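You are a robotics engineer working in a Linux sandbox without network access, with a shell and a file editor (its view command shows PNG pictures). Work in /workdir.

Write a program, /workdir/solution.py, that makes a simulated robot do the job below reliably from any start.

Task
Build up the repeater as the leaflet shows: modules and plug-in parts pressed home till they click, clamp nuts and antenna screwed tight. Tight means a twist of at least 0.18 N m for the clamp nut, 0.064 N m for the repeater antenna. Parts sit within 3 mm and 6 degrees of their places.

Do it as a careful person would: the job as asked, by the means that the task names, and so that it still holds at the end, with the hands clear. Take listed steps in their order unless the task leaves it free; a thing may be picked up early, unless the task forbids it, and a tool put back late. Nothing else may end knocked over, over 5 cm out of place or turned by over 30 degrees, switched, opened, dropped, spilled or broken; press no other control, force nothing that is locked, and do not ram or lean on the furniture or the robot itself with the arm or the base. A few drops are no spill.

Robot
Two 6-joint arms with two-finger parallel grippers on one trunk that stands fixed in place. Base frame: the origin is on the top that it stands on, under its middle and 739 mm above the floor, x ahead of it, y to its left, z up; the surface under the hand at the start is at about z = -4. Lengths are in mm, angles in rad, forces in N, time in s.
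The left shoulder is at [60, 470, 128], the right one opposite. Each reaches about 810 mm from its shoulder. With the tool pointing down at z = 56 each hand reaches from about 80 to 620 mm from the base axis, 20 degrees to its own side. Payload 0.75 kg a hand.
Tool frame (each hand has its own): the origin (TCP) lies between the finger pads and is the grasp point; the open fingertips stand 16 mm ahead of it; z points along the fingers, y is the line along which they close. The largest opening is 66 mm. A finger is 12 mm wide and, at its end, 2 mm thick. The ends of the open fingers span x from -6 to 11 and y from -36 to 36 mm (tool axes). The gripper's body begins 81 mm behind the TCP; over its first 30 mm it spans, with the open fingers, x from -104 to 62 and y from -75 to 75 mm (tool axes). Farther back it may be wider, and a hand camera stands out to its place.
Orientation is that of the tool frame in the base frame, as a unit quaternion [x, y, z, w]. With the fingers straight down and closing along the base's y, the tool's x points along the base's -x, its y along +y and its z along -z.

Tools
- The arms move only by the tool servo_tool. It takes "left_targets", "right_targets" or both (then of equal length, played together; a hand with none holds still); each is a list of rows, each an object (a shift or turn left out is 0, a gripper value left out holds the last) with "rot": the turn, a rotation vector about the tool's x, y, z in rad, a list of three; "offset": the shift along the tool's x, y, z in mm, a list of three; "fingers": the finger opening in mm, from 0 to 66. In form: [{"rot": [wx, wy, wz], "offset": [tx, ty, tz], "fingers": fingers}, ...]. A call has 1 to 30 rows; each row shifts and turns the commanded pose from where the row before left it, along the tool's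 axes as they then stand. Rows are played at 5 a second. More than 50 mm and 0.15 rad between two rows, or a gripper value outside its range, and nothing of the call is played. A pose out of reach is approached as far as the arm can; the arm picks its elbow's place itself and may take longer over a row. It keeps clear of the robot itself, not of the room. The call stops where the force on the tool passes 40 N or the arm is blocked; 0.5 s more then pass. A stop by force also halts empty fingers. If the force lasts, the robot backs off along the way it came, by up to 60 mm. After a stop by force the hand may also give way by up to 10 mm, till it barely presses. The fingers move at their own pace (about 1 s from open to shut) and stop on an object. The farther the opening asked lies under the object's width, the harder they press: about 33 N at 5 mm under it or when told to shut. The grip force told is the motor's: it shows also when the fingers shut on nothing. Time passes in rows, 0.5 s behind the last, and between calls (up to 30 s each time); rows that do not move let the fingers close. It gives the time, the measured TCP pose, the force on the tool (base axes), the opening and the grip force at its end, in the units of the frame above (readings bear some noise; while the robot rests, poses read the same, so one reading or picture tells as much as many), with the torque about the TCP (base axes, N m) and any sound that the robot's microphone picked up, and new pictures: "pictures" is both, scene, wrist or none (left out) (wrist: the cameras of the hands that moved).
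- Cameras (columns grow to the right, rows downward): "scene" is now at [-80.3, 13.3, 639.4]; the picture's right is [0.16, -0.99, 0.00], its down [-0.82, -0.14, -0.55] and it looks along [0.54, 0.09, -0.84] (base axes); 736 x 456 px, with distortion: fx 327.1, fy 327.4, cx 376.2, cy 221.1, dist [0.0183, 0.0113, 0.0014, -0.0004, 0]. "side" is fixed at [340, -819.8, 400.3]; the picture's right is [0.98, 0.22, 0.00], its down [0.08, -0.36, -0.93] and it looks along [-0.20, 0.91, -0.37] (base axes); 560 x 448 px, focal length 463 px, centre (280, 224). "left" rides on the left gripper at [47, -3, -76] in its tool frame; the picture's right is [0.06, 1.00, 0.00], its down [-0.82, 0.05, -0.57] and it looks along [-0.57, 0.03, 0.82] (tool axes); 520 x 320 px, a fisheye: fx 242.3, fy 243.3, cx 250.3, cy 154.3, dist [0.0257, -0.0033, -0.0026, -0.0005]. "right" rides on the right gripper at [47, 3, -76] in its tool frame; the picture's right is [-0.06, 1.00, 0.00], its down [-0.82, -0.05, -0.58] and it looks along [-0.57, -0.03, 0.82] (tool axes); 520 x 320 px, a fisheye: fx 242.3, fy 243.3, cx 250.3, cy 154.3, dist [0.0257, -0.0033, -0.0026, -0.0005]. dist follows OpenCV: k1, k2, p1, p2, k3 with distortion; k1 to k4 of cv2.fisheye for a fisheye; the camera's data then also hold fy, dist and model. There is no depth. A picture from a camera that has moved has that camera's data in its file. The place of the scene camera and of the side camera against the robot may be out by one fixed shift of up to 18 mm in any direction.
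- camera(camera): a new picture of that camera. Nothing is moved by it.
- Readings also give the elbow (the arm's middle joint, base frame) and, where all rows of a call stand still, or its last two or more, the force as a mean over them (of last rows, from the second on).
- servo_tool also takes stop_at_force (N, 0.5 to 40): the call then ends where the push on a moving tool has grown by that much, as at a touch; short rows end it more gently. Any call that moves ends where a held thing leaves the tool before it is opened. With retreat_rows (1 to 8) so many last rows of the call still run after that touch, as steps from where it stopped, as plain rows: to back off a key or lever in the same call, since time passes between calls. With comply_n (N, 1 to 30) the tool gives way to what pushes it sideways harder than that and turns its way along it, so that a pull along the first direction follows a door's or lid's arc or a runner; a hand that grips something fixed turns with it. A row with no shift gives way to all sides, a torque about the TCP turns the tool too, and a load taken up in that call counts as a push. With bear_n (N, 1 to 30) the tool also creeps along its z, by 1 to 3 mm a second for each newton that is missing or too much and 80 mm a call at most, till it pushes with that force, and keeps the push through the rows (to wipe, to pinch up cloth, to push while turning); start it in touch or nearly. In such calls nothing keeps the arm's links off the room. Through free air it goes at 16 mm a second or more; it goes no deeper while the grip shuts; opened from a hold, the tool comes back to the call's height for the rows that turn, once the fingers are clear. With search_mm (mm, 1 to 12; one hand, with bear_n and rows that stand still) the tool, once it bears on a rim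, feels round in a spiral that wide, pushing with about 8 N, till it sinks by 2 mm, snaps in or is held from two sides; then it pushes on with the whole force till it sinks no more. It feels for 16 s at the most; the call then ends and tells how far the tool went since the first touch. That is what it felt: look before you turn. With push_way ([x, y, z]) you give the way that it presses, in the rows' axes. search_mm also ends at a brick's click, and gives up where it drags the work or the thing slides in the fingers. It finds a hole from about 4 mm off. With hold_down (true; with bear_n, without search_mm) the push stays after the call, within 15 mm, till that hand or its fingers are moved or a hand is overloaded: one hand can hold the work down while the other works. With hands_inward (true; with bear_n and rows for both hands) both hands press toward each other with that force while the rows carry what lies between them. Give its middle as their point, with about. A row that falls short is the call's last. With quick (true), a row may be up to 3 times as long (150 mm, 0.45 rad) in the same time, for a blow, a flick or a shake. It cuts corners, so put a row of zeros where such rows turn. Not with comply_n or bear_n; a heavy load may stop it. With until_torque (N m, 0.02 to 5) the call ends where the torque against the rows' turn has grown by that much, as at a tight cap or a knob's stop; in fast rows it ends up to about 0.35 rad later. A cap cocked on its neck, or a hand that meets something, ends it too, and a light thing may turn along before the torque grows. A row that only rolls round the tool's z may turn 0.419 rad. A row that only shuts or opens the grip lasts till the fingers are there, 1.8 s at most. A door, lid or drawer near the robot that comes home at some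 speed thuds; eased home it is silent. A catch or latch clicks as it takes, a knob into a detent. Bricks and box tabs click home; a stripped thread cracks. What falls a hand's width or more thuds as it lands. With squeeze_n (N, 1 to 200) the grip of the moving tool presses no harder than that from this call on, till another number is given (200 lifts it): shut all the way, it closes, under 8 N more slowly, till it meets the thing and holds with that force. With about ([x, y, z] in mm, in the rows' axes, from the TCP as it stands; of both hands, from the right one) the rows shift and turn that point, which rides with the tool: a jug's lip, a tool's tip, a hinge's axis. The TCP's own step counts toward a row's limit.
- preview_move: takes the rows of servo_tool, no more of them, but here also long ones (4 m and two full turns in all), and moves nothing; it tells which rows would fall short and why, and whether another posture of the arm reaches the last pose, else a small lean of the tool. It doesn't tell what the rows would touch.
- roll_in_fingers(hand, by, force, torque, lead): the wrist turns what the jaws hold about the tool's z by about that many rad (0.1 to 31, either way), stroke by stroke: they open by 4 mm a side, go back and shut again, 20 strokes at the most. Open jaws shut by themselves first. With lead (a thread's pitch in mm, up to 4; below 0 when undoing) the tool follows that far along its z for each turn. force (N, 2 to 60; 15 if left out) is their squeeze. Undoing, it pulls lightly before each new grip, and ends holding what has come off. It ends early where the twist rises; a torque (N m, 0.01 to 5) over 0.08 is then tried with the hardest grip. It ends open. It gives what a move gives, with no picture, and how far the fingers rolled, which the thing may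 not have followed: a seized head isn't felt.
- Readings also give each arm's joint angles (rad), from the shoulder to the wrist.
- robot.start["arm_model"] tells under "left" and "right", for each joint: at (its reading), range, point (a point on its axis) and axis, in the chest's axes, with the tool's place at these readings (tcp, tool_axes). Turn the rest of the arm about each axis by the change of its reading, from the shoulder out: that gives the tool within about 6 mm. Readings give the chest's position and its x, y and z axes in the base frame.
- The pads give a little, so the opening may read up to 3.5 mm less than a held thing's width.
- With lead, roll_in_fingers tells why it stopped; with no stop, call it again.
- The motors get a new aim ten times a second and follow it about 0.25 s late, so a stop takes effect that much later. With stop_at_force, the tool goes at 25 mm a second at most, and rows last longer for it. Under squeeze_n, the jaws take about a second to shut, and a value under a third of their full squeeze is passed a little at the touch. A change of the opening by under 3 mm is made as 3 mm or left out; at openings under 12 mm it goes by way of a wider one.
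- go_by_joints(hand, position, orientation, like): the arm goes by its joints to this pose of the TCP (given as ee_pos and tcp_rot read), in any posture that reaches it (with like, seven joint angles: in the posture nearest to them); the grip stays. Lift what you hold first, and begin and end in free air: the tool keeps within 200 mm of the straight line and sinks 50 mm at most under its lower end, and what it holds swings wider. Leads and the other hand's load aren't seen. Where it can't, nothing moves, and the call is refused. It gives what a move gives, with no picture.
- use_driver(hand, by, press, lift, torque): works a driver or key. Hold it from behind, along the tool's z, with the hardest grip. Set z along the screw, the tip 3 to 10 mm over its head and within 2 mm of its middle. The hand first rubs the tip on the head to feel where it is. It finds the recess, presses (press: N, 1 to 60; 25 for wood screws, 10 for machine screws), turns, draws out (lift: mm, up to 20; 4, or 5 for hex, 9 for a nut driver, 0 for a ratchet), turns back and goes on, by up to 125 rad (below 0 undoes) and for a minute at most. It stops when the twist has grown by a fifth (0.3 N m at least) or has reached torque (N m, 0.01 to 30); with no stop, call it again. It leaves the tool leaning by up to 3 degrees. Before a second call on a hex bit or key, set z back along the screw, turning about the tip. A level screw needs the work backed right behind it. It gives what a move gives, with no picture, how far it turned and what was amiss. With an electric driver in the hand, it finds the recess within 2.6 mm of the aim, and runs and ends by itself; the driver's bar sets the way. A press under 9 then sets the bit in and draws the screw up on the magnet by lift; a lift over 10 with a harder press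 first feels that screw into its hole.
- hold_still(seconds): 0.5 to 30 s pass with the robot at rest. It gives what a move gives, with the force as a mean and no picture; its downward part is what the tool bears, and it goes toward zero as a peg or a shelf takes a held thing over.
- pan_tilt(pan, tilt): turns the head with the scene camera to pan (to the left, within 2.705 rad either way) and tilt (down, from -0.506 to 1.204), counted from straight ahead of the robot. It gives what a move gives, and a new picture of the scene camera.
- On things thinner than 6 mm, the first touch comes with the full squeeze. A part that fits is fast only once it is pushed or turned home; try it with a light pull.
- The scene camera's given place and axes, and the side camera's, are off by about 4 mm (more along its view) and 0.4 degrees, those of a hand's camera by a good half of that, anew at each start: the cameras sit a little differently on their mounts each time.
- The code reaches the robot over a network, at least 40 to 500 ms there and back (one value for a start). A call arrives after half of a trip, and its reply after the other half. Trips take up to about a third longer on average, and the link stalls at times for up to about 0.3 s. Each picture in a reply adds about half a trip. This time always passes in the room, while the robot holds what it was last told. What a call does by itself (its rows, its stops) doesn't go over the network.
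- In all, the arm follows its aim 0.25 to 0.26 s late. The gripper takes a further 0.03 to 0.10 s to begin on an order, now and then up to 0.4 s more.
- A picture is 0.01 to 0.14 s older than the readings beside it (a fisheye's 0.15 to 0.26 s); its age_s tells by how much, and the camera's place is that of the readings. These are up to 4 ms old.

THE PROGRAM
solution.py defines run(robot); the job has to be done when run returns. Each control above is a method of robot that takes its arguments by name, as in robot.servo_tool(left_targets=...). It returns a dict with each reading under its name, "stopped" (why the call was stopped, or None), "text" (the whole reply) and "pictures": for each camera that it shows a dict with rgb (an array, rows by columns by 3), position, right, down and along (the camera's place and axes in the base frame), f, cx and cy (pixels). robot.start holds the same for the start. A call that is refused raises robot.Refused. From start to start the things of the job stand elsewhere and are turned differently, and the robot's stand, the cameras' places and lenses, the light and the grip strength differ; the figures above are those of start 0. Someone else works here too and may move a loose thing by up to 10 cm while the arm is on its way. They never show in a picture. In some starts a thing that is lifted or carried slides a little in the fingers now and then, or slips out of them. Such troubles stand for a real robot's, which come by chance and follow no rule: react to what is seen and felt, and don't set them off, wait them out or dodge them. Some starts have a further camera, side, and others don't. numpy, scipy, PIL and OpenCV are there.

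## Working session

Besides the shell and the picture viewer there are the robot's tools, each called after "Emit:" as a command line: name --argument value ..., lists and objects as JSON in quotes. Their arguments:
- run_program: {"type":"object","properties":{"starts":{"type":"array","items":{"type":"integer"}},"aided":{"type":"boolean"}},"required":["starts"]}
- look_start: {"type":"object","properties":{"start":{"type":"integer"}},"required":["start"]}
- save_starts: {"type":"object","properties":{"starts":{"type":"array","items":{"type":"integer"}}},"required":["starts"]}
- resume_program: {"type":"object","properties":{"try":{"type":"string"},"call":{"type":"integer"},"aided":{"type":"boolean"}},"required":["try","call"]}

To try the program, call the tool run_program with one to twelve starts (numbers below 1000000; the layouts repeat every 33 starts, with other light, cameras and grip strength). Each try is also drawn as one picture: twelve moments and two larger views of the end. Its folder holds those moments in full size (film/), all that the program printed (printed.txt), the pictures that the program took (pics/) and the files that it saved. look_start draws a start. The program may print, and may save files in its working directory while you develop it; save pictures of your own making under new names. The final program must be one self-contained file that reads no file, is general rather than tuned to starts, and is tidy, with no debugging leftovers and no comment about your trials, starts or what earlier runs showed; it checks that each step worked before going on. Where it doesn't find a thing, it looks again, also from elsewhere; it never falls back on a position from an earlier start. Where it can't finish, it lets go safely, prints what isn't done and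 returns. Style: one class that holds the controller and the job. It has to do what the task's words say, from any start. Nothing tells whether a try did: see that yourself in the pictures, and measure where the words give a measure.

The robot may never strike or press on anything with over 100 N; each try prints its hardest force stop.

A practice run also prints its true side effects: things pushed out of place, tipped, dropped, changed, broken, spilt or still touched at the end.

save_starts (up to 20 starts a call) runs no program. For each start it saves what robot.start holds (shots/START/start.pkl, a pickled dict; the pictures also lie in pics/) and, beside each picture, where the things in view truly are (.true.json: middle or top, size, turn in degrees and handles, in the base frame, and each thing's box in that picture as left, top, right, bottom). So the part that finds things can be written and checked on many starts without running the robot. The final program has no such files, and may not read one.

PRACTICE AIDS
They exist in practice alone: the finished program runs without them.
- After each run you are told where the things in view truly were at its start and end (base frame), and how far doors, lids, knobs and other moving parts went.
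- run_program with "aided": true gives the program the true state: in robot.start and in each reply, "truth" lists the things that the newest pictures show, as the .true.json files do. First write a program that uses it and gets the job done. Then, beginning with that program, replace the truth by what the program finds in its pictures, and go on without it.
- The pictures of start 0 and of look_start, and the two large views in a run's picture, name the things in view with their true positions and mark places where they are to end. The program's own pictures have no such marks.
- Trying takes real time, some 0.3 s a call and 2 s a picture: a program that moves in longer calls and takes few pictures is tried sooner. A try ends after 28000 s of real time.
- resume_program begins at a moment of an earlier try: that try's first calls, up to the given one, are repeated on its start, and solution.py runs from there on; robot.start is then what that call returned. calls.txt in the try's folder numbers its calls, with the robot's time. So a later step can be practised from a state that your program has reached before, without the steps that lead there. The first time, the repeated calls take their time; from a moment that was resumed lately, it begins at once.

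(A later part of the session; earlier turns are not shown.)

```bash
cd /workdir && cat src/p6_class.py src/p8_handle.py
```

```text
# ---------------------------------------------------------------- the job

# What the pictures calibrate: the joints' zeros, the cameras' mounts, the bench's and the chassis's place.
ZEROS = {"left": slice(0, 6), "right": slice(6, 12)}
MOUNTS = {"left": slice(12, 18), "right": slice(18, 24)}
BENCH_PLACE, CHASSIS_PLACE = slice(24, 28), slice(28, 31)
FIRST_DOUBT = np.r_[[0.012, 0.012, 0.012, 0.035, 0.035, 0.035] * 2, [2, 2, 2, 0.004, 0.004, 0.004] * 2,
                    12, 12, 6, 0.04, 7, 7, 0.03]
DRIFT = np.r_[[0.0003] * 12, [0.03, 0.03, 0.03, 0.0001, 0.0001, 0.0001] * 2, 0.02, 0.02, 0.02, 0, 0.15, 0.15, 0.001]
OPEN, PICK_GAPE, SEAT_GAPE = 66.0, 12.0, 3.0
REGRASP = 4.0
PLUGS = ("link", "fuse", "crystal", "knob", "key")


class RepeaterJob:
    """Drives the robot and builds the repeater."""

    def __init__(self, robot):
        self.robot, self.reading = robot, robot.start
        self.state, self.doubt = np.zeros(len(FIRST_DOUBT)), np.diag(FIRST_DOUBT ** 2)
        self.aims = dict.fromkeys(HANDS)
        self.senses = {hand: np.zeros(6) for hand in HANDS}
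        self.push, self.clicked = 0.0, False
        self.goals = {}
        self.mounts = {}
        self.parts = kit()
        self.held = self.grip = self.busy = None

    # ------------------------------------------------------------ where things are

    def read_pose(self, hand):
        return pose_of(self.reading[f"{hand}_ee_pos"], Rotation.from_quat(self.reading[f"{hand}_tcp_rot"]).as_matrix())

    def joints(self, hand):
        return joints_for(hand, self.read_pose(hand)) + self.state[ZEROS[hand]]

    def tool(self, hand):
        return tool_at(hand, self.joints(hand))

    def opening(self, hand):
        return self.reading[f"{hand}_grip_width"]

    def bench(self, state=None):
        x, y, z, yaw = (self.state if state is None else state)[BENCH_PLACE]
        return shift(x, y, z) @ turn("z", yaw)

    def chassis(self, state=None):
        x, y, yaw = (self.state if state is None else state)[CHASSIS_PLACE]
        return self.bench(state) @ shift(x, y) @ turn("z", yaw)

    def bodies(self, without=None):
        """Everything that stands in the way, as (model, pose) pairs."""
        bench = self.bench()
        fixed = [(shape, bench) for shape in (TABLE, TRAY, ROOM, OTHER_KIT)]
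        fixed += [(CHASSIS, self.chassis()), (LEAFLET, bench @ LEAFLET_AT), (STAND, np.eye(4))]
        return fixed + [(part.model, part.pose) for part in self.parts
                        if part.pose is not None and part is not without and part is not self.held]

    def hiders(self, without=None):
        """The parts, as (model, pose) pairs, that may hide other things from a camera."""
        return [(part.model, part.pose) for part in self.parts if part.pose is not None and part is not without]

    def room_at(self, hand, joints, width, bodies):
        """How much room the arm has at each of these joint angles; less than none beyond their range."""
        _, fore, tool = arm_frames(hand, joints)
        balls = [balls_at(tool, np.r_[HAND_BALLS, finger_balls(width)]), balls_at(fore, FOREARM_BALLS)]
        if self.held:
            balls.append(balls_at(tool @ self.grip, self.held.balls))
        reachable = (joint_room(joints) > -0.02) & (abs(joints_for(hand, tool) - joints).max(-1) < 0.01)
        return np.where(reachable, clearance(np.concatenate(balls, -2), bodies), -99)

    # ------------------------------------------------------------ moving

    def play(self, hand, path, fingers=None, push=0.0, **options):
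        """Moves along true joint angles, one row each, and ends pushing down with about this force."""
        if self.aims[hand] is None:
            self.take_aim(hand)
        rows = []
        for goal, self.push in zip(path, np.linspace(self.push, push, len(path) + 1)[1:]):
            self.senses[hand] = np.clip(self.senses[hand] + (goal - self.goals[hand]) / 0.0007, -1, 1)
            self.goals[hand] = goal
            for pose in between(self.aims[hand], self.aim_for(hand, goal), 49, 0.148):
                step = step_of(inverse(self.aims[hand]) @ pose)
                if norm(step[:3]) < 0.6 and norm(step[3:]) < 0.006:
                    rows.append({})
                else:
                    rows.append({"offset": step[:3].tolist(), "rot": step[3:].tolist()})
                    self.aims[hand] = pose
        if fingers is not None:
            rows[0]["fingers"] = float(fingers)
        chunks = np.array_split(rows, (len(rows) + 29) // 30)
        for chunk in chunks:
            extra = options if chunk is chunks[-1] else {**options, "pictures": "none"}
            self.command("servo_tool", **{f"{hand}_targets": list(chunk)}, **extra)
            if self.reading["stopped"]:
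                break
        return self.reading["stopped"]

    def command(self, control, **arguments):
        """Calls a control and keeps its reply. After a stop the commanded poses are the measured ones."""
        self.reading = getattr(self.robot, control)(**arguments)
        self.clicked |= any("heard" in line and ("snap" in line or "click" in line)
                            for line in self.reading["text"].splitlines())
        if self.reading["stopped"]:
            self.push = 0.0
            for hand in HANDS:
                self.aims[hand], self.goals[hand] = self.read_pose(hand), self.joints(hand)

    def aim_for(self, hand, goal):
        """The pose to command so that the joints, with their sag and friction, come to the goal."""
        sag = sag_of(hand, goal, self.push)
        trail = (FRICTION + FRICTION_SHARE * abs(sag)) * self.senses[hand]
        return tool_at(hand, goal - self.state[ZEROS[hand]] - sag + trail)

    def take_aim(self, hand):
        """Sets the commanded pose, from which rows count, to a known one."""
        self.goals[hand], self.senses[hand] = self.joints(hand), np.zeros(6)
        aim = self.aims[hand] = self.aim_for(hand, self.goals[hand])
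        self.command("go_by_joints", hand=hand, position=aim[:3, 3].tolist(), like=list(self.reading[f"{hand}_joint angles"]),
                     orientation=Rotation.from_matrix(aim[:3, :3]).as_quat().tolist())

    def trim(self, hand):
        """Learns from where a move through free air ended; gives by how much it missed."""
        miss = difference(self.tool(hand), tool_at(hand, self.goals[hand]))
        gain = np.clip(norm(miss * [1, 1, 1, 150, 150, 150]) / 7, 0.3, 0.9)
        self.aims[hand] = nudged(self.aims[hand], gain * miss)
        return norm(miss[:3])

    def route(self, hand, goal):
        """A free path of joint angles to the goal."""
        start, bodies, width = self.joints(hand), self.bodies(), self.opening(hand)
        needed = min(15, *(self.room_at(hand, np.array([start, goal]), width, bodies) - 1))
        if joint_room(goal) < -0.1:
            raise RuntimeError("out of reach")
        up = np.array([0, -1, 0.3, 0, 0, 0])
        middle = (start + goal) / 2
        ways = [[]] + [[start + up * lift, goal + up * lift] for lift in (0.1, 0.2, 0.35, 0.5)]
        ways += [[start + up * lift, middle + up * lift + (0, -pull, pull, 0, 0, 0), goal + up * lift]
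                 for lift in (0.1, 0.25, 0.45) for pull in (0.2, -0.2, 0.4)]
        for way in ways:
            stops = [start, *way, goal]
            path = np.vstack([joint_path(a, b) for a, b in zip(stops, stops[1:])])
            dense = np.r_[path, (path + np.r_[[start], path[:-1]]) / 2]
            if self.room_at(hand, dense, width, bodies).min() >= needed:
                return path
        raise RuntimeError("no free way for the arm")

    def travel(self, hand, goal, **options):
        """Takes a hand to these joint angles, after the other one has made room."""
        if self.busy not in (None, hand):
            self.travel(self.busy, PARKED, fingers=OPEN)
        self.busy = hand
        if self.play(hand, [*self.route(hand, goal), goal, goal], **options):
            raise RuntimeError(self.reading["stopped"])
        self.trim(hand)

    def glide(self, hand, pose, stride=12, rests=0, **options):
        """Moves the tool straight to a pose, by the stride in each row."""
        path = joints_for(hand, between(tool_at(hand, self.goals[hand]), pose, stride))
        if joint_room(path).min() < -0.1:
            raise RuntimeError("out of reach")
        return self.play(hand, [*path] + [path[-1]] * rests, **options)

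    def fingers(self, hand, width, **options):
        self.command("servo_tool", **{f"{hand}_targets": [{"fingers": float(width)}, {}]}, **options)

    # ------------------------------------------------------------ seeing

    def camera_of(self, view, state, jitter=np.zeros(6)):
        """The true pose of a view's camera by a calibration."""
        if view.hand is None:
            return nudged(view.given, jitter)
        tool = tool_at(view.hand, view.joints + state[ZEROS[view.hand]] + jitter)
        return tool @ nudged(self.mounts[view.hand], state[MOUNTS[view.hand]])

    def last_view(self, camera):
        """The view of the last reply, with the robot's own parts marked as not clear."""
        view = make_view(self.reading["pictures"][camera])
        view.hand, view.given = camera if camera in HANDS else None, view.pose
        if view.hand:
            view.joints = joints_for(camera, self.read_pose(camera))
            view.pose = self.camera_of(view, self.state)
            if self.held:
                self.held.pose = self.tool(camera) @ self.grip
            corners = place(inverse(view.pose) @ self.tool(camera), finger_corners(self.opening(camera), FINGER[:, 0]))
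            cover(view, np.concatenate([corners[:, 1:], corners[:, :-1]], 2).reshape(-1, 8, 3), 3)
            view.clear &= np.hypot(*(np.indices(view.clear.shape).T - view.centre[::-1]).T) < 1.09 * view.focal[0]
        return view

    def register(self, view, tries=3):
        """Finds the view's true pose by the chassis and the tray, and learns from it."""
        size = len(self.state)
        self.doubt = self.doubt + np.diag(DRIFT ** 2)
        root = np.diag(np.r_[np.zeros(size), [0.0008] * 6 if view.hand else [7, 7, 7, 0.007, 0.007, 0.007]])
        root[:size, :size] = np.linalg.cholesky(self.doubt)
        hiders = self.hiders()

        def sights_at(x):
            state = self.state + x[:size]
            camera, chassis = self.camera_of(view, state, x[size:]), self.chassis(state)
            return [sight_of(view, CHASSIS, chassis, camera, hiders),
                    sight_of(view, TRAY, self.bench(state), camera, hiders + [(CHASSIS, chassis)])]

        result = fit(sights_at, root, tries)
        good = result.share > 0.55 and result.found.sum() > 40
        if good:
            self.state, self.doubt = self.state + result.x[:size], result.cov[:size, :size]
            view.pose = self.camera_of(view, self.state, result.x[size:])
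        return good

    def find_mounts(self):
        """Finds where each hand's camera sits by the fingers in its first picture."""
        for hand in HANDS:
            view = make_view(self.reading["pictures"][hand])
            mount = self.mounts[hand] = inverse(self.read_pose(hand)) @ view.pose
            fingers, own = fingers_model(self.opening(hand)), MOUNTS[hand]
            result = fit(lambda x: [sight_of(view, fingers, np.eye(4), nudged(mount, x))], FIRST_DOUBT[own])
            if result.share > 0.6:
                self.state[own], self.doubt[own, own] = result.x, result.cov

    def find_bench(self, view):
        """Finds the dark chassis beside the light tray."""
        x, y = np.meshgrid(np.arange(-160, 441, 4), np.arange(-120, 121, 4))
        pattern = np.float32((abs(x - TRAY_AT[0]) < 120) & (abs(y - TRAY_AT[1]) < 105)) - ((abs(x) < 135) & (abs(y) < 75))
        xs, ys, best = np.arange(-700, 900, 4), np.arange(0, 760, 4), 0
        for yaw in np.arange(-120, -59, 3) * DEG:
            frame = shift(z=20) @ turn("z", yaw)
            plan = likeness(plan_of(view, frame, xs, ys)[0], "light")
            _, score, _, (i, j) = cv2.minMaxLoc(cv2.matchTemplate(plan, pattern, cv2.TM_CCOEFF_NORMED))
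            if score > best:
                best, self.state[BENCH_PLACE] = score, (*place(frame, at(xs[i] + 160, ys[j] + 120, -25)), yaw)
        return best > 0.4 and self.register(view, 6)

    def park_both(self):
        for hand in HANDS:
            start = self.joints(hand)
            self.play(hand, np.r_[joint_path(start, start - (0, 0.2, 0, 0, 0, 0)),
                                  joint_path(start - (0, 0.2, 0, 0, 0, 0), PARKED)], fingers=OPEN)

    def look_at(self, hand, point, distance, side=EZ, bearing=None, without=None):
        """Takes a picture of a point, from as near to the given side as the arm can; None if it can't."""
        yaw, pitch, roll = (a.ravel() * DEG for a in np.meshgrid(range(0, 360, 20), range(-72, 49, 12), (-24, 0, 24)))
        gaze = at(-np.sin(20 * DEG), 0, np.cos(20 * DEG))
        poses = shift(*point) @ turn("z", yaw) @ turn("y", np.pi - pitch) @ turn("x", roll)
        sides = -poses[:, :3, :3] @ gaze
        joints = joints_for(hand, poses @ shift(*-(self.mounts[hand][:3, 3] + distance * gaze)))
        cost = 8 * norm(sides - unit(side)) + 0.3 * abs(joints - self.joints(hand)).sum(1) + abs(roll)
        if bearing is not None:
            cost += abs(wrap(yaw - bearing))
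        bodies = self.bodies()
        order = [k for k in np.argsort(cost) if joint_room(joints[k]) > 0]
        for batch in np.array_split(order, len(order) // 60 + 1) if order else ():
            line = np.linspace(15, distance, 20)
            rays = np.concatenate([point + sides[batch, None] * line[:, None], np.zeros((len(batch), 20, 1))], -1)
            good = (self.room_at(hand, joints[batch], OPEN, bodies) > 18) & (clearance(rays, self.bodies(without)) > 2)
            if good.any():
                self.travel(hand, joints[batch[good.argmax()]], fingers=OPEN, pictures="wrist")
                view = self.last_view(hand)
                self.register(view)
                return view
        return None

    # ------------------------------------------------------------ handling

    def inspect(self, part, foot, reach):
        """Looks closely at a part that should rest near a point, and finds how it lies."""
        point, views, side = foot + part.size.min() / 2 * EZ, [], EZ
        hands = sorted(HANDS, key=lambda hand: norm(foot - SHOULDERS[hand]) - 60 * (hand == self.busy))
        for _ in range(4):
            view = next(filter(None, (self.look_at(hand, point, 125 + part.size.max() / 2, side, without=part)
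                                      for hand in hands)), None)
            if view is None:
                break
            views.append(view)
            result = recognise(view, part, foot, reach, self.hiders(part) + [(CHASSIS, self.chassis())])
            if result.share < 0.5:
                break
            part.pose = result.pose
            if result.sure:
                return True
            point = place(part.pose, part.middle)
            corners = np.array(list(itertools.product((-1, 1), (-1.3, 1.3), (-1, 1)))) @ part.pose[:3, :3].T
            toward = unit(SHOULDERS[view.hand] - point) - sum(unit(v.pose[:3, 3] - point) for v in views[1:])
            side = max(corners[corners[:, 2] > 0], key=lambda corner: corner[:2] @ toward[:2])
        return False

    def check_grip(self, hand, view):
        """Finds how the held part sits in the fingers, also after it has slid."""
        part, tool = self.held, self.tool(hand)
        view.pose = self.camera_of(view, self.state)
        spread = np.kron(np.eye(2), tool[:3, :3]) * [1.5, 0.6, 1.5, 0.012, 0.04, 0.012]
        result = refit(view, part, tool @ self.grip, spread)
        if result.share < self.grip_share - 0.12 or result.strain > 2.5:
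            x, z, angle = (a.ravel() for a in np.meshgrid(range(-18, 19, 6), range(-12, 25, 6), np.arange(-24, 25, 8) * DEG))
            pivot = tool @ shift(x, 0, z) @ shift(*FINGER_TIP) @ turn("y", angle) @ shift(*-FINGER_TIP)
            wide = best_of(view, part, pivot @ self.grip, 3.5, spread * [2, 1, 2, 1, 2, 1], plane=tool[:3, ::2].T)
            result = max(result, wide, key=lambda result: result.share)
        if result.share < 0.4:
            raise RuntimeError("it is not in the fingers")
        part.pose, self.grip, self.grip_share = result.pose, inverse(tool) @ result.pose, result.share

    def pick(self, part, move):
        hand = move.hand
        self.travel(hand, joints_for(hand, part.pose @ move.grasp @ shift(z=-STANDOFF)), fingers=OPEN, pictures="wrist")
        view = self.last_view(hand)
        result = refit(view, part, part.pose, RESTING * 1.5, self.hiders(part) + [(CHASSIS, self.chassis())])
        if result.share < 0.5:
            raise RuntimeError("it is not where it was")
        part.pose = result.pose
        goal = part.pose @ move.grasp
        self.glide(hand, goal @ shift(z=-STANDOFF + 8), 3, fingers=min(move.width + PICK_GAPE, OPEN))
        self.trim(hand)
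        self.glide(hand, goal, 6)
        self.fingers(hand, 0)
        if abs(self.opening(hand) - move.width + 1) > 4:
            raise RuntimeError("the fingers did not close on it")
        self.held, self.grip, self.grip_share = part, inverse(self.tool(hand)) @ part.pose, 0.8
        self.grip[1, 3] -= place(self.grip, move.grasp[:3, 3])[1]
        self.glide(hand, shift(z=part.lift) @ goal, 8, 2, pictures="wrist")
        self.check_grip(hand, self.last_view(hand))

    def let_go(self, hand, width):
        part, self.held = self.held, None
        part.pose = self.tool(hand) @ self.grip
        self.fingers(hand, min(width, OPEN))

    def put(self, part, move):
        hand = move.hand
        self.travel(hand, joints_for(hand, shift(z=25) @ move.stop @ inverse(self.grip)), pictures="wrist")
        self.check_grip(hand, self.last_view(hand))
        goal = move.stop @ inverse(self.grip)
        self.glide(hand, shift(z=7) @ goal, 6)
        self.trim(hand)
        self.glide(hand, shift(z=-1.5) @ goal, 3)
        self.let_go(hand, move.width + PICK_GAPE)
        part.pose = move.stop
        self.glide(hand, goal @ shift(z=-STANDOFF), 8)

    def find_seat(self, part, hand):
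        """The held part's seat, as the last picture shows it from where the hand is reckoned to be."""
        view = self.last_view(hand)
        self.register(view)
        seat = self.camera_of(view, self.state) @ inverse(view.pose) @ self.chassis() @ part.seat
        self.check_grip(hand, view)
        hosts = [host for host in self.parts[:4] if host.seated and part.kind in PLUGS
                 and abs(host.seat[0, 3] - part.seat[0, 3]) < 30]
        if hosts:
            spread = [0.8, 0.8, 0.4, 0.003, 0.003, 0.006]
            found = [refit(view, host, seat @ inverse(part.seat) @ host.seat, spread, self.hiders(host)).pose
                     @ inverse(host.seat) @ part.seat for host in hosts]
            seat = nudged(seat, np.mean([difference(pose, seat) for pose in found], 0))
        return seat

    def miss(self, hand, seat):
        """Where the held part is, from its seat."""
        return step_of(inverse(seat) @ self.tool(hand) @ self.grip)

    def insert(self, part, move):
        hand = move.hand
        self.grip = self.grip @ inverse(move.twin)
        seat = self.chassis() @ part.seat
        self.travel(hand, joints_for(hand, shift(z=part.lift) @ seat @ inverse(self.grip)), pictures="wrist")
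        seat = self.find_seat(part, hand)
        self.glide(hand, shift(z=part.depth + 9) @ seat @ inverse(self.grip), 8, 2, pictures="wrist")
        self.trim(hand)
        seat = self.find_seat(part, hand)
        self.glide(hand, shift(z=part.depth + 4) @ seat @ inverse(self.grip), 2)
        self.trim(hand)
        return seat

    def plan_press(self, part):
        """A hand and a tool pose that put the shut fingertips on the middle of the seated part's top."""
        yaw, lean = (a.ravel() * DEG for a in np.meshgrid(range(0, 360, 15), range(-36, 37, 6)))
        top = self.chassis() @ part.seat @ shift(z=min(part.top, 60))
        poses = top @ shift(z=4.85 * abs(np.sin(lean))) @ turn("z", yaw) @ turn("y", np.pi + lean) @ shift(*-FINGER_TIP)
        bodies = self.bodies(part) + [(part.model, shift(z=-3) @ self.chassis() @ part.seat)]
        costs = []
        for hand in HANDS:
            joints = joints_for(hand, np.array([poses, shift(z=30) @ poses]))
            slack, room = joint_room(joints).min(0), self.room_at(hand, joints[0], 0, bodies)
            cost = (3 * abs(lean) + 6 * np.maximum(0.3 - slack, 0) + np.maximum(2.5 - room, 0) + 0.6 * (hand != self.busy)
                    + 0.1 * abs(joints[0] - self.joints(hand)).sum(1))
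            costs.append(np.where((slack > 0) & (room > 0), cost, np.inf))
        if not np.isfinite(np.min(costs)):
            raise RuntimeError("no hand can press it")
        side, best = np.unravel_index(np.argmin(costs), (len(HANDS), len(poses)))
        return HANDS[side], poses[best]
```

```bash
cd /workdir && cat dev/spy.py dev/x1.py dev/tools.py dev/fake.py dev/harness.py dev/build.py dev/t2.py
```

```text
# ---- dev instrumentation
exec(open('/workdir/dev/tools.py').read())
SPY=Record(job=None,n=0,f=None,ctx='')
def say(*a): SPY.job.robot.say(*a)
def keep(tag,**k):
    if SPY.f is None:SPY.f=open('spy.pkl','wb');os.makedirs('ov',exist_ok=True)
    pickle.dump((tag,SPY.job.robot.n,k),SPY.f);SPY.f.flush()
def overlay(tag,sights):
    os.makedirs('ov',exist_ok=True);cv2.imwrite(f'ov/{SPY.job.robot.n:04d}_{tag.replace(" ","_")}.jpg',draw(sights,2,text=f'#{SPY.job.robot.n} {tag}'),[1,80])
def _wrap():
    global refit,recognise,fit,best_of
    r0,c0,f0=refit,recognise,fit;depth=[0]
    def fit(*a,**k):
        r=f0(*a,**k);SPY.fit=r;SPY.sights=a[0];return r
    def refit(views,part,pose,spread,hiders=(),tries=2):
        r=r0(views,part,pose,spread,hiders,tries)
        if not depth[0] and sys._getframe(1).f_code.co_name!='<genexpr>':
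            who=sys._getframe(1).f_code.co_name
            say(f'  {who} {part.name} share {r.share:.2f}/{r.sought.sum():.0f}',step_of(inverse(pose@shift(*part.middle))@r.pose@shift(*part.middle))*U)
            overlay(f'{who}_{part.name[:8]}',[sight_of(views,part.model,r.pose,hiders=hiders)]);keep(who,view=slim(views),name=part.name,pose=pose,out=r.pose,spread=spread,parts=[(p.pose,p.seated) for p in SPY.job.parts],state=SPY.job.state)
        return r
    def recognise(views,part,foot,reach,hiders=()):
        depth[0]+=1
        try:r=c0(views,part,foot,reach,hiders)
        finally:depth[0]-=1
        if sys._getframe(1).f_code.co_name=='inspect':
            say(f'  recognise {part.name} share {r.share:.2f}',r.sure,place(r.pose,part.middle)-foot,r.pose[2,:3]);overlay('rec_'+part.name[:8],[sight_of(views,part.model,r.pose,hiders=hiders)])
            keep('rec',view=slim(views),name=part.name,foot=foot,reach=reach,out=r.pose,parts=[(p.pose,p.seated) for p in SPY.job.parts],state=SPY.job.state)
        return r
    b0=best_of
    def best_of(view,part,*a,**k):
        r=b0(view,part,*a,**k)
        if not depth[0]:say(f'  WIDE share {r.share:.2f}',step_of(inverse(part.pose@shift(*part.middle))@r.pose@shift(*part.middle))*U);overlay('wide',[sight_of(view,part.model,r.pose)])
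        return r
    J=RepeaterJob;g0=J.register
    def register(s,view,*a,**k):
        x=s.state.copy();p=view.pose;ok=g0(s,view,*a,**k);r=SPY.fit
        say('  register',ok,r.shares,r.sought.round(),difference(view.pose,p)*U,s.state[28:]*[1,1,57.3]);return ok
    J.register=register
    p0=J.plan
    def plan(s,part,*a,**k):
        t=time.process_time();m=p0(s,part,*a,**k);tl=lambda T:np.degrees(np.arccos(-T[2,2]))*np.sign(T[2,0]+1e-6);end=s.chassis()@part.seat@m.twin if m.stop is None else m.stop
        say(f'PLAN {part.name} {m.hand} w{m.width:.0f} c{m.cost:.1f} g{part.grasps.costs[m.index]:.1f} {tl(part.pose@m.grasp):.0f}>{tl(end@m.grasp):.0f}','seat' if m.stop is None else place(inverse(s.bench()),m.stop[:3,3]),f'{time.process_time()-t:.1f}s');return m
    J.plan=plan
    f1=J.fingers
    def fingers(s,hand,w,**k):
        T=s.tool(hand);f1(s,hand,w,**k);say(f'  fingers {w:.0f} ->',s.opening(hand),s.reading[hand+'_grasp_force'],'tool-goal',difference(T,tool_at(hand,s.goals[hand]))*U,'moved',difference(s.tool(hand),T)[:3])
    J.fingers=fingers
_wrap()
def by_truth(j,tr):
    fu=['rear fuse','front fuse'];K={p.name:p for p in j.parts}
    for t in tr:
        n=t['name'];n=fu.pop() if n=='blade fuse' else n.replace(' plug','').replace('channel ','');p=K[n]
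        rest=p.rests[0] if p.kind!='module' or t['tilt']>45 else p.rests[2]
        p.level=(12 if p.kind=='bar' else 18 if t['foot_top_z'][0]>j.state[26]+8 else 0)
        p.pose=shift(*t['centre'][:2],j.state[26]+p.level)@turn('z',t['yaw']*DEG)@rest
    K['plan key'].pose=j.bench()@shift(389.7,-70,18);K['antenna'].pose=j.bench()@shift(390,89.5,6)
def true_of(j,p):
    w=p.name.split()
    return [(t['centre'],t['yaw'],t['tilt'],t['foot_top_z']) for t in j.robot.truth or [] if w[-1] in t['name'] and (w[0] in t['name'] or w[-1]=='fuse')]
def F(j,h): return np.array(j.reading.get(h+'_mean force') or j.reading[h+'_contact_force'])
def snapshot(j):
    d={k:v for k,v in vars(j).items() if k not in('robot','reading','parts','held','views')};d['parts']=[{k:v for k,v in vars(p).items() if k in('pose','seated','level','seen','lean')} for p in j.parts]
    d['held']=[p is j.held for p in j.parts];os.makedirs('snap',exist_ok=True);pickle.dump(d,open(f'snap/{j.robot.n}.pkl','wb'));say('SNAP')
def restore(j,path):
    d=pickle.load(open('/workdir/runs/'+path,'rb'))
    for p,q,h in zip(j.parts,d.pop('parts'),d.pop('held')):
        vars(p).update(q)
        if h:j.held=p
    vars(j).update(d)
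def seat_it(j,p,m):
    h=m.hand;seat=j.insert(p,m);j.clicked=False
    R=lambda tag:say(tag,j.miss(h,seat)*U,F(j,h))
    R('hover');snapshot(j);G=lambda z,x=0,y=0:seat@shift(x,y,z)@inverse(j.grip)
    j.glide(h,G(p.depth-4),1.2,push=1);R('first')
    for r in (.8,1.5,2.3):
        if j.miss(h,seat)[2]<p.depth-2.2:break
        a=np.arange(1,9+int(r*3))*2*np.pi/(8+int(r*3));j.play(h,joints_for(h,np.r_[G(p.depth-4,r*np.cos(a),r*np.sin(a)),[G(p.depth-4)]]),push=1);R(f'circle {r}')
    if j.miss(h,seat)[2]>p.depth-2.2:
        j.glide(h,G(p.depth-4),1,2,pictures='wrist');say(true_of(j,p));seat=j.find_seat(p,h);R('STUCK')
    for f in (5,10) if p.kind=='module' else (3,) if p.kind=='bar' else (5,10,15):
        if j.clicked:break
        z=j.miss(h,seat)[2];j.glide(h,G(max(0,min(z-2,12)) if p.kind!='bar' else 0),1.5,2,push=f);R(f'push {f}')
    j.glide(h,j.tool(h),3,2,pictures='wrist');say(true_of(j,p))
    try:seat=j.find_seat(p,h);R('end')
    except RuntimeError as e:say(e)
    j.let_go(h,m.width+4);p.pose=j.chassis()@p.seat;p.seated=True;j.glide(h,j.tool(h)@shift(z=-STANDOFF),6)
    if not j.clicked and p.kind!='bar':
        h,T=j.plan_press(p);j.travel(h,joints_for(h,shift(z=30)@T),fingers=0,pictures='wrist');say('PRESS',h,T[:3,2],true_of(j,p))
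        j.glide(h,shift(z=p.depth/3)@T,3)
        for f in (6,12,18,24,30):
            s=j.glide(h,shift(z=max(0,j.tool(h)[2,3]-T[2,3]-2))@T,2,3,push=f);say('press',f,difference(j.tool(h),T)*U,F(j,h))
            if s or j.clicked:break
        j.glide(h,shift(z=30)@T,8,pictures='wrist');say(true_of(j,p))
    print(p.name,j.clicked)
def work(j,parts):
    for p in parts:
        try:
            for k in range(3):
                foot=place(p.pose,p.middle);foot[2]=j.state[26]+p.level
                if k==0 and p.kind!='key' and not j.inspect(p,foot,18):raise RuntimeError('not seen')
                m=j.plan(p);j.pick(p,m)
                if m.stop is None:break
                j.put(p,m)
            seat_it(j,p,m);snapshot(j)
        except RuntimeError as e:
            say('FAIL',e);print('FAIL',p.name,e)
            if j.held and j.opening(j.busy)>3:break
            j.held=None
    if not j.held:j.travel(j.busy,PARKED);snapshot(j)
def run(robot):
    tr=robot.start['truth'];robot=Rec(robot);j=SPY.job=RepeaterJob(robot)
    j.find_mounts();j.park_both()
    j.reading=robot.pan_tilt(pan=.1,tilt=1.1);v=j.last_view('scene');j.find_bench(v);by_truth(j,tr)
    for h,S in (('right',[(330,-130,0),(150,30,180),(300,140,120)]),('left',[(-60,0,-90),(20,80,180),(60,-130,0)])):
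        for x,y,b in S: j.look_at(h,place(j.bench(),at(x,y,10)),300,bearing=b*DEG)
    work(j,[p for p in j.parts if p.kind not in('nut','antenna')])
# dev helpers; needs the names of the solution in the same namespace
import pickle,json,time,sys,os,traceback
sys.path.insert(0,'/workdir/dev')
from mont import mont
np.set_printoptions(precision=2,suppress=True,linewidth=200)
U=np.array([1,1,1,57.3,57.3,57.3])
def loadpic(path):
    d=json.load(open(path.replace('.png','.json'))); d['rgb']=cv2.imread(path)[...,::-1].copy(); return d
def draw(sights,sc=2,crop=None,gamma=.75,text=None):
    v=sights[0].view;im=(255*(np.clip(v.rgb[...,::-1],0,255)/255)**gamma).astype(np.uint8)
    im=cv2.resize(im,None,fx=sc,fy=sc,interpolation=cv2.INTER_CUBIC);allp=[]
    for s in sights:
        l=outline(s)
        if not len(l.pixels):continue
        g,c=find_edges(v,l,np.full(len(l.pixels),2.5));allp.append(l.pixels)
        for p,gg,cc in zip(l.pixels,g,c):
            q=((p+.5)*sc-.5)*4
            cv2.circle(im,(int(q[0]),int(q[1])),4,(0,255,0) if cc>.5 and abs(gg)<1.2 else (0,255,255) if cc>.5 else (0,0,255),-1,cv2.LINE_AA,2)
    if crop:
        c=(allp[0].mean(0)*sc).astype(int) if allp else np.array(im.shape[1::-1])//2
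        w,h=(crop,crop) if np.isscalar(crop) else crop
        x=int(np.clip(c[0]-w//2,0,max(im.shape[1]-w,0)));y=int(np.clip(c[1]-h//2,0,max(im.shape[0]-h,0)));im=im[y:y+h,x:x+w].copy()
    if text: cv2.putText(im,text,(4,14),0,.45,(0,0,0),3);cv2.putText(im,text,(4,14),0,.45,(255,255,255),1)
    return im
def truth(s):
    return json.load(open(f'/workdir/shots/{s}/pics/000_scene.true.json'))['things']
class Rec:
    """logs every call and reply (pictures as png bytes)"""
    def __init__(s,robot):
        s.r=robot;s.start=robot.start;s.Refused=robot.Refused;s.f=open('log.pkl','wb');s.n=0;s.last=robot.start;s.put('start',{},robot.start)
        s.out=open('dbg.txt','w');s.truth=robot.start.get('truth')
    def say(s,*a):
        print(f"#{s.n} {s.last['time_s']:.0f}",*a,file=s.out,flush=True)
    def put(s,name,kw,r):
        r=dict(r);r['pictures']={c:dict(p,rgb=cv2.imencode('.png',np.asarray(p['rgb'],np.uint8))[1]) for c,p in (r.get('pictures') or {}).items()}
        pickle.dump((name,kw,r),s.f);s.f.flush()
    def __getattr__(s,name):
        def f(**kw):
            try:r=getattr(s.r,name)(**kw)
            except s.r.Refused as e:
                s.say('REFUSED',name,e);s.put(name,kw,{'refused':str(e)});raise
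            s.n+=1;s.last=r;s.put(name,kw,r)
            if r.get('pictures'):s.truth=r.get('truth')
            ex=[l for l in r['text'].split('\n') if l.strip() and not l.startswith(('time_s','left_','right_','chest','head pan','left joints allow','right joints allow','stops so far'))]
            if ex or r['stopped']:s.say(f"   {name}:",str(r['stopped'])[:60],'|',' / '.join(ex)[:500])
            return r
        return f
def readlog(run):
    f=open(f'/workdir/runs/{run}/log.pkl','rb');L=[]
    while True:
        try:n,kw,r=pickle.load(f)
        except EOFError:return L
        L.append((n,kw,r))
def pic(r,c):
    return dict(r['pictures'][c],rgb=cv2.imdecode(r['pictures'][c]['rgb'],1))
def slim(v):
    return dict(vars(v),rgb=cv2.imencode('.png',np.clip(v.rgb+.5,0,255).astype(np.uint8))[1],clear=cv2.imencode('.png',v.clear.astype(np.uint8))[1],soft=None,slopes={})
def fat(d):
    v=Record(**d)
    if v.rgb.ndim<3:v.rgb=cv2.imdecode(v.rgb,1);v.clear=cv2.imdecode(v.clear,0)>0
    v.clear=v.clear.copy();v.rgb=v.rgb.astype(np.float32);v.soft=cv2.GaussianBlur(v.rgb,(0,0),.7);v.slopes={};return v
def readspy(run):
    f=open(f'/workdir/runs/{run}/spy.pkl','rb');L=[]
    while True:
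        try:L.append(pickle.load(f))
        except EOFError:return L
# dry run of solution.py against a kinematic stand-in, to catch plain errors
import sys,os;sys.path[:0]=['/workdir/dev','/workdir'];os.makedirs('/tmp/fake',exist_ok=True);os.chdir('/tmp/fake')
from harness import *
class Fake:
    class Refused(Exception):pass
    def __init__(s,n):
        s.start=pickle.load(open(f'/workdir/shots/{n}/start.pkl','rb'));s.start['truth']=truth(n);s.r=dict(s.start,text='')
        s.T={h:pose_of(s.r[h+'_ee_pos'],Rotation.from_quat(s.r[h+'_tcp_rot']).as_matrix()) for h in HANDS}
    def out(s,dt):
        for h in HANDS:
            T=tool_at(h,joints_for(h,s.T[h])+sag_of(h,joints_for(h,s.T[h]),0));s.r[h+'_ee_pos']=T[:3,3].tolist();s.r[h+'_tcp_rot']=Rotation.from_matrix(T[:3,:3]).as_quat().tolist()
        s.r['time_s']+=dt;return dict(s.r)
    def servo_tool(s,**k):
        for h in HANDS:
            for r in k.get(h+'_targets',[]): s.T[h]=s.T[h]@motion(np.r_[r.get('offset',[0]*3),r.get('rot',[0]*3)]);s.r['time_s']+=.2
        return s.out(.7)
    def go_by_joints(s,hand,position,orientation,like):
        s.T[hand]=pose_of(position,Rotation.from_quat(orientation).as_matrix());return s.out(1)
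    def __getattr__(s,n):return lambda **k:s.out(1)
import solution
t=time.time();solution.run(Fake(int(sys.argv[1])));print('cpu',time.time()-t)
import os,sys
os.environ.setdefault('OPENBLAS_NUM_THREADS','1');sys.path.insert(0,'/workdir/dev')
import build
_f=f'/tmp/built_{os.getpid()%7}.py';open(_f,'w').write(build.text())
exec(compile(build.text(),_f,'exec'))
exec(compile(open('/workdir/dev/tools.py').read(),'/workdir/dev/tools.py','exec'))
# build.py [tail.py]: writes solution.py = src/* (+ a dev tail)
import glob,sys
def text(): return ''.join(open(f).read() for f in sorted(glob.glob('/workdir/src/p*.py')))
if __name__=='__main__':
    t=text()
    for f in sys.argv[1:]: t+='\n\n'+open(f).read()
    compile(t,'solution.py','exec');open('/workdir/solution.py','w').write(t);print(len(t.split('\n')),'lines')
from harness import *
ST=pickle.load(open('/workdir/dev/states.pkl','rb'));ims=[]
NM={'orange link plug':'orange link','teal channel crystal':'teal crystal','blade fuse':'rear fuse'}
K={p.name:p for p in kit()}
for s in (9,0,8,3):
    st,db,mo,V,tr=pickle.load(open(f'/workdir/runs/007_start{s}/views.pkl','rb'));st=ST[s].copy();st[26]+=2
    j=RepeaterJob(Record(start=None));j.state,j.mounts=st,mo
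    for tag,d in V:
        p=K.get(NM.get(tag,tag))
        if p is None or p.kind in('antenna','key'):continue
        v=fat(d);v.pose=j.camera_of(v,st);t=[t for t in tr if t['name']==tag][0]
        t0=time.time();r=recognise(v,p,at(*t['centre'][:2],st[26]+12*(p.kind=='bar')),16)
        print(s,tag,f'{r.share:.2f}',r.sure,markings(v,p,r.pose,()) if len(p.spots) else '',place(r.pose,p.middle)-t['centre'],r.pose[:3,1],r.pose[:3,2],f'{time.time()-t0:.2f}s')
        if r.share<.75:ims.append(draw([sight_of(v,p.model,r.pose)],2,380,text=f'{s} {r.share:.2f}'))
mont(ims[:16],4,1,'/workdir/v/a.png')
```

View /workdir/start0/pics/000_scene.png

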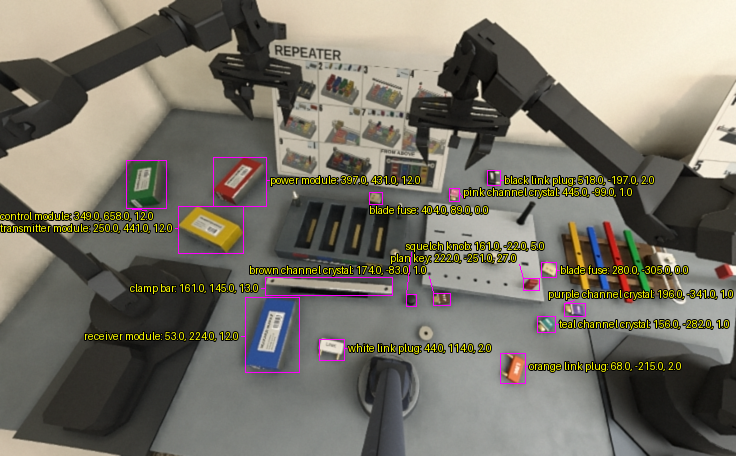

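```bash
cd /workdir && python dev/build.py dev/spy.py dev/x1.py
```

```text
1376 lines
```

Emit:
run_program --starts '[9,0,8,2]' --aided true

```text
start 9: the program ran to its end; ended at 1010 s after 359 calls; force stops 0; side effects: rep crystal1 is still touched; picture: runs/012_start9/film.png
truly, at the start (base frame, mm): clamp bar middle [239.0, 106.0, 10.0], turned -94.0 degrees; power module middle [251.0, 333.0, 9.0], turned 61.0 degrees; receiver module middle [437.0, 247.0, 23.0], turned -98.0 degrees; control module middle [272.0, 496.0, 9.0], turned 28.0 degrees; transmitter module middle [474.0, 384.0, 9.0], turned 51.0 degrees; orange link plug middle [109.0, -328.0, -1.0], turned 127.0 degrees; white link plug middle [126.0, -117.0, -1.0], turned -65.0 degrees; black link plug middle [202.0, -104.0, -1.0], turned 68.0 degrees; purple channel crystal middle [213.0, -285.0, -2.0], turned 68.0 degrees; teal channel crystal middle [255.0, -409.0, -2.0], turned -47.0 degrees; pink channel crystal middle [539.0, -450.0, -2.0], turned -39.0 degrees; brown channel crystal middle [657.0, -238.0, -2.0], turned 51.0 degrees; blade fuse middle [573.0, -390.0, -3.0], turned -155.0 degrees; blade fuse middle [44.0, -97.0, -3.0], turned 174.0 degrees; plan key middle [281.0, -346.0, 24.0], turned -93.0 degrees; squelch knob middle [213.0, -236.0, 2.0], turned 55.0 degrees
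truly, at the end (base frame, mm): clamp bar middle [239.0, 108.0, 10.0], turned -91.0 degrees; power module middle [378.0, 108.0, 35.0], turned -93.0 degrees; receiver module middle [376.0, 56.0, 35.0], turned -93.0 degrees; control module middle [373.0, 4.0, 40.0], turned -93.0 degrees; transmitter module middle [370.0, -48.0, 35.0], turned -93.0 degrees; orange link plug middle [329.0, 84.0, 70.0], turned 87.0 degrees; white link plug middle [326.0, 32.0, 70.0], turned 87.0 degrees; black link plug middle [323.0, -19.0, 70.0], turned 87.0 degrees; purple channel crystal middle [213.0, -285.0, -2.0], turned 68.0 degrees; teal channel crystal middle [390.0, 54.0, 110.0], turned 87.0 degrees; pink channel crystal middle [539.0, -450.0, -2.0], turned -39.0 degrees; brown channel crystal middle [657.0, -238.0, -2.0], turned 51.0 degrees; blade fuse middle [386.0, 105.0, 69.0], turned 84.0 degrees; blade fuse middle [416.0, 102.0, 69.0], turned 82.0 degrees; plan key middle [281.0, -346.0, 24.0], turned -93.0 degrees; squelch knob middle [213.0, -236.0, 2.0], turned 55.0 degrees
power module True
receiver module True
control module True
transmitter module True
FAIL clamp bar stopped in row 5 (left hand): the held thing left the tool; the commanded pose is now the measured one
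orange link True
white link True
black link True
rear fuse False
front fuse False
FAIL teal crystal out of reach

start 0: the program ran to its end; ended at 213 s after 61 calls; force stops 0; side effects: rep receiver is still touched; picture: runs/012_start0/film.png
truly, at the start (base frame, mm): clamp bar middle [161.0, 145.0, 13.0], turned -85.0 degrees; power module middle [397.0, 431.0, 12.0], turned -105.0 degrees; receiver module middle [53.0, 224.0, 12.0], turned -87.0 degrees; control module middle [349.0, 658.0, 12.0], turned -66.0 degrees; transmitter module middle [250.0, 441.0, 12.0], turned 163.0 degrees; orange link plug middle [68.0, -215.0, 2.0], turned -21.0 degrees; white link plug middle [44.0, 114.0, 2.0], turned 87.0 degrees; black link plug middle [518.0, -197.0, 2.0], turned -178.0 degrees; purple channel crystal middle [196.0, -341.0, 1.0], turned 0.0 degrees; teal channel crystal middle [156.0, -282.0, 1.0], turned 41.0 degrees; pink channel crystal middle [445.0, -99.0, 1.0], turned 82.0 degrees; brown channel crystal middle [174.0, -83.0, 1.0], turned 15.0 degrees; blade fuse middle [404.0, 89.0, 0.0], turned 170.0 degrees; blade fuse middle [280.0, -305.0, 0.0], turned -114.0 degrees; plan key middle [222.0, -251.0, 27.0], turned -89.0 degrees; squelch knob middle [161.0, -22.0, 5.0], turned -41.0 degrees
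truly, at the end (base frame, mm): clamp bar middle [161.0, 145.0, 13.0], turned -85.0 degrees; power module middle [283.0, 218.0, 50.0], turned -89.0 degrees; receiver module middle [53.0, 224.0, 85.0], turned -171.0 degrees; control module middle [349.0, 658.0, 12.0], turned -66.0 degrees; transmitter module middle [250.0, 441.0, 12.0], turned 163.0 degrees; orange link plug middle [68.0, -215.0, 2.0], turned -21.0 degrees; white link plug middle [44.0, 114.0, 2.0], turned 87.0 degrees; black link plug middle [518.0, -197.0, 2.0], turned -178.0 degrees; purple channel crystal middle [196.0, -341.0, 1.0], turned 0.0 degrees; teal channel crystal middle [156.0, -282.0, 1.0], turned 41.0 degrees; pink channel crystal middle [445.0, -99.0, 1.0], turned 82.0 degrees; brown channel crystal middle [174.0, -83.0, 1.0], turned 15.0 degrees; blade fuse middle [404.0, 89.0, 0.0], turned 170.0 degrees; blade fuse middle [280.0, -305.0, 0.0], turned -114.0 degrees; plan key middle [222.0, -251.0, 27.0], turned -89.0 degrees; squelch knob middle [161.0, -22.0, 5.0], turned -41.0 degrees
power module False
FAIL receiver module no free way for the arm

start 8: the program ran to its end; ended at 1077 s after 413 calls; force stops 1, the hardest at 40 N; side effects: none; picture: runs/012_start8/film.png
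truly, at the start (base frame, mm): clamp bar middle [220.0, 192.0, 12.0], turned -89.0 degrees; power module middle [405.0, 482.0, 25.0], turned -81.0 degrees; receiver module middle [76.0, 301.0, 11.0], turned 79.0 degrees; control module middle [277.0, 615.0, 11.0], turned -53.0 degrees; transmitter module middle [389.0, 355.0, 11.0], turned 99.0 degrees; orange link plug middle [572.0, -132.0, 1.0], turned 126.0 degrees; white link plug middle [448.0, -324.0, 1.0], turned 179.0 degrees; black link plug middle [109.0, -135.0, 1.0], turned -135.0 degrees; purple channel crystal middle [188.0, -240.0, 0.0], turned 149.0 degrees; teal channel crystal middle [98.0, 50.0, 0.0], turned 1.0 degrees; pink channel crystal middle [212.0, -78.0, 0.0], turned -114.0 degrees; brown channel crystal middle [136.0, -292.0, 0.0], turned -43.0 degrees; blade fuse middle [176.0, 24.0, -1.0], turned 6.0 degrees; blade fuse middle [450.0, 11.0, -1.0], turned 129.0 degrees; plan key middle [295.0, -271.0, 26.0], turned -86.0 degrees; squelch knob middle [238.0, -33.0, 4.0], turned -174.0 degrees
truly, at the end (base frame, mm): clamp bar middle [386.0, 125.0, 72.0], turned 94.0 degrees; power module middle [335.0, 201.0, 37.0], turned -87.0 degrees; receiver module middle [129.0, 309.0, 55.0], turned -61.0 degrees; control module middle [277.0, 615.0, 11.0], turned -53.0 degrees; transmitter module middle [345.0, 45.0, 37.0], turned -86.0 degrees; orange link plug middle [289.0, 172.0, 72.0], turned 93.0 degrees; white link plug middle [299.0, 86.0, 29.0], turned -158.0 degrees; black link plug middle [299.0, 69.0, 72.0], turned 80.0 degrees; purple channel crystal middle [339.0, 147.0, 12.0], turned 84.0 degrees; teal channel crystal middle [87.0, 52.0, 0.0], turned 10.0 degrees; pink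 channel crystal middle [340.0, 42.0, 74.0], turned 91.0 degrees; brown channel crystal middle [367.0, 43.0, 75.0], turned 94.0 degrees; blade fuse middle [113.0, 74.0, -1.0], turned 56.0 degrees; blade fuse middle [450.0, 11.0, -1.0], turned 129.0 degrees; plan key middle [320.0, 96.0, 27.0], turned -100.0 degrees; squelch knob middle [340.0, 97.0, 16.0], turned 18.0 degrees
power module True
FAIL receiver module no free way for the arm
FAIL control module no free way for the arm
transmitter module True
clamp bar False
orange link True
white link False
black link False
FAIL rear fuse no grasp leads to its place
FAIL front fuse stopped in row 11 (left hand): the held thing left the tool; the commanded pose is now the measured one
FAIL teal crystal the fingers did not close on it
purple crystal False
brown crystal False
pink crystal False
squelch knob False
plan key False

start 2: the program ran to its end; ended at 624 s after 197 calls; force stops 1, the hardest at 40 N; side effects: rep link2 is still touched; picture: runs/012_start2/film.png
truly, at the start (base frame, mm): clamp bar middle [138.0, 65.0, 14.0], turned -69.0 degrees; power module middle [460.0, 347.0, 13.0], turned 83.0 degrees; receiver module middle [277.0, 296.0, 13.0], turned 93.0 degrees; control module middle [430.0, 463.0, 13.0], turned -112.0 degrees; transmitter module middle [90.0, 288.0, 13.0], turned -71.0 degrees; orange link plug middle [58.0, -295.0, 3.0], turned -95.0 degrees; white link plug middle [564.0, -263.0, 3.0], turned -170.0 degrees; black link plug middle [299.0, -399.0, 3.0], turned 11.0 degrees; purple channel crystal middle [392.0, -54.0, 3.0], turned -9.0 degrees; teal channel crystal middle [110.0, -98.0, 3.0], turned -150.0 degrees; pink channel crystal middle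 [471.0, -353.0, 3.0], turned 29.0 degrees; brown channel crystal middle [26.0, -169.0, 3.0], turned -37.0 degrees; blade fuse middle [112.0, -249.0, 2.0], turned -135.0 degrees; blade fuse middle [454.0, -263.0, 2.0], turned -178.0 degrees; plan key middle [222.0, -339.0, 28.0], turned -89.0 degrees; squelch knob middle [478.0, -198.0, 6.0], turned -59.0 degrees
truly, at the end (base frame, mm): clamp bar middle [332.0, 69.0, 84.0], turned -89.0 degrees; power module middle [530.0, 343.0, 13.0], turned 85.0 degrees; receiver module middle [285.0, 79.0, 39.0], turned -89.0 degrees; control module middle [286.0, 27.0, 45.0], turned -89.0 degrees; transmitter module middle [90.0, 288.0, 13.0], turned -71.0 degrees; orange link plug middle [237.0, 104.0, 73.0], turned -94.0 degrees; white link plug middle [237.0, 58.0, 75.0], turned -105.0 degrees; black link plug middle [300.0, -398.0, 43.0], turned 11.0 degrees; purple channel crystal middle [392.0, -54.0, 3.0], turned -9.0 degrees; teal channel crystal middle [110.0, -98.0, 3.0], turned -150.0 degrees; pink channel crystal middle [471.0, -353.0, 3.0], turned 29.0 degrees; brown channel crystal middle [26.0, -169.0, 3.0], turned -37.0 degrees; blade fuse middle [112.0, -249.0, 2.0], turned -135.0 degrees; blade fuse middle [454.0, -263.0, 2.0], turned -178.0 degrees; plan key middle [222.0, -339.0, 28.0], turned -89.0 degrees; squelch knob middle [478.0, -198.0, 6.0], turned -59.0 degrees
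FAIL power module not seen
receiver module True
control module True
FAIL transmitter module no free way for the arm
clamp bar False
orange link False
white link False
FAIL black link no free way for the arm
```

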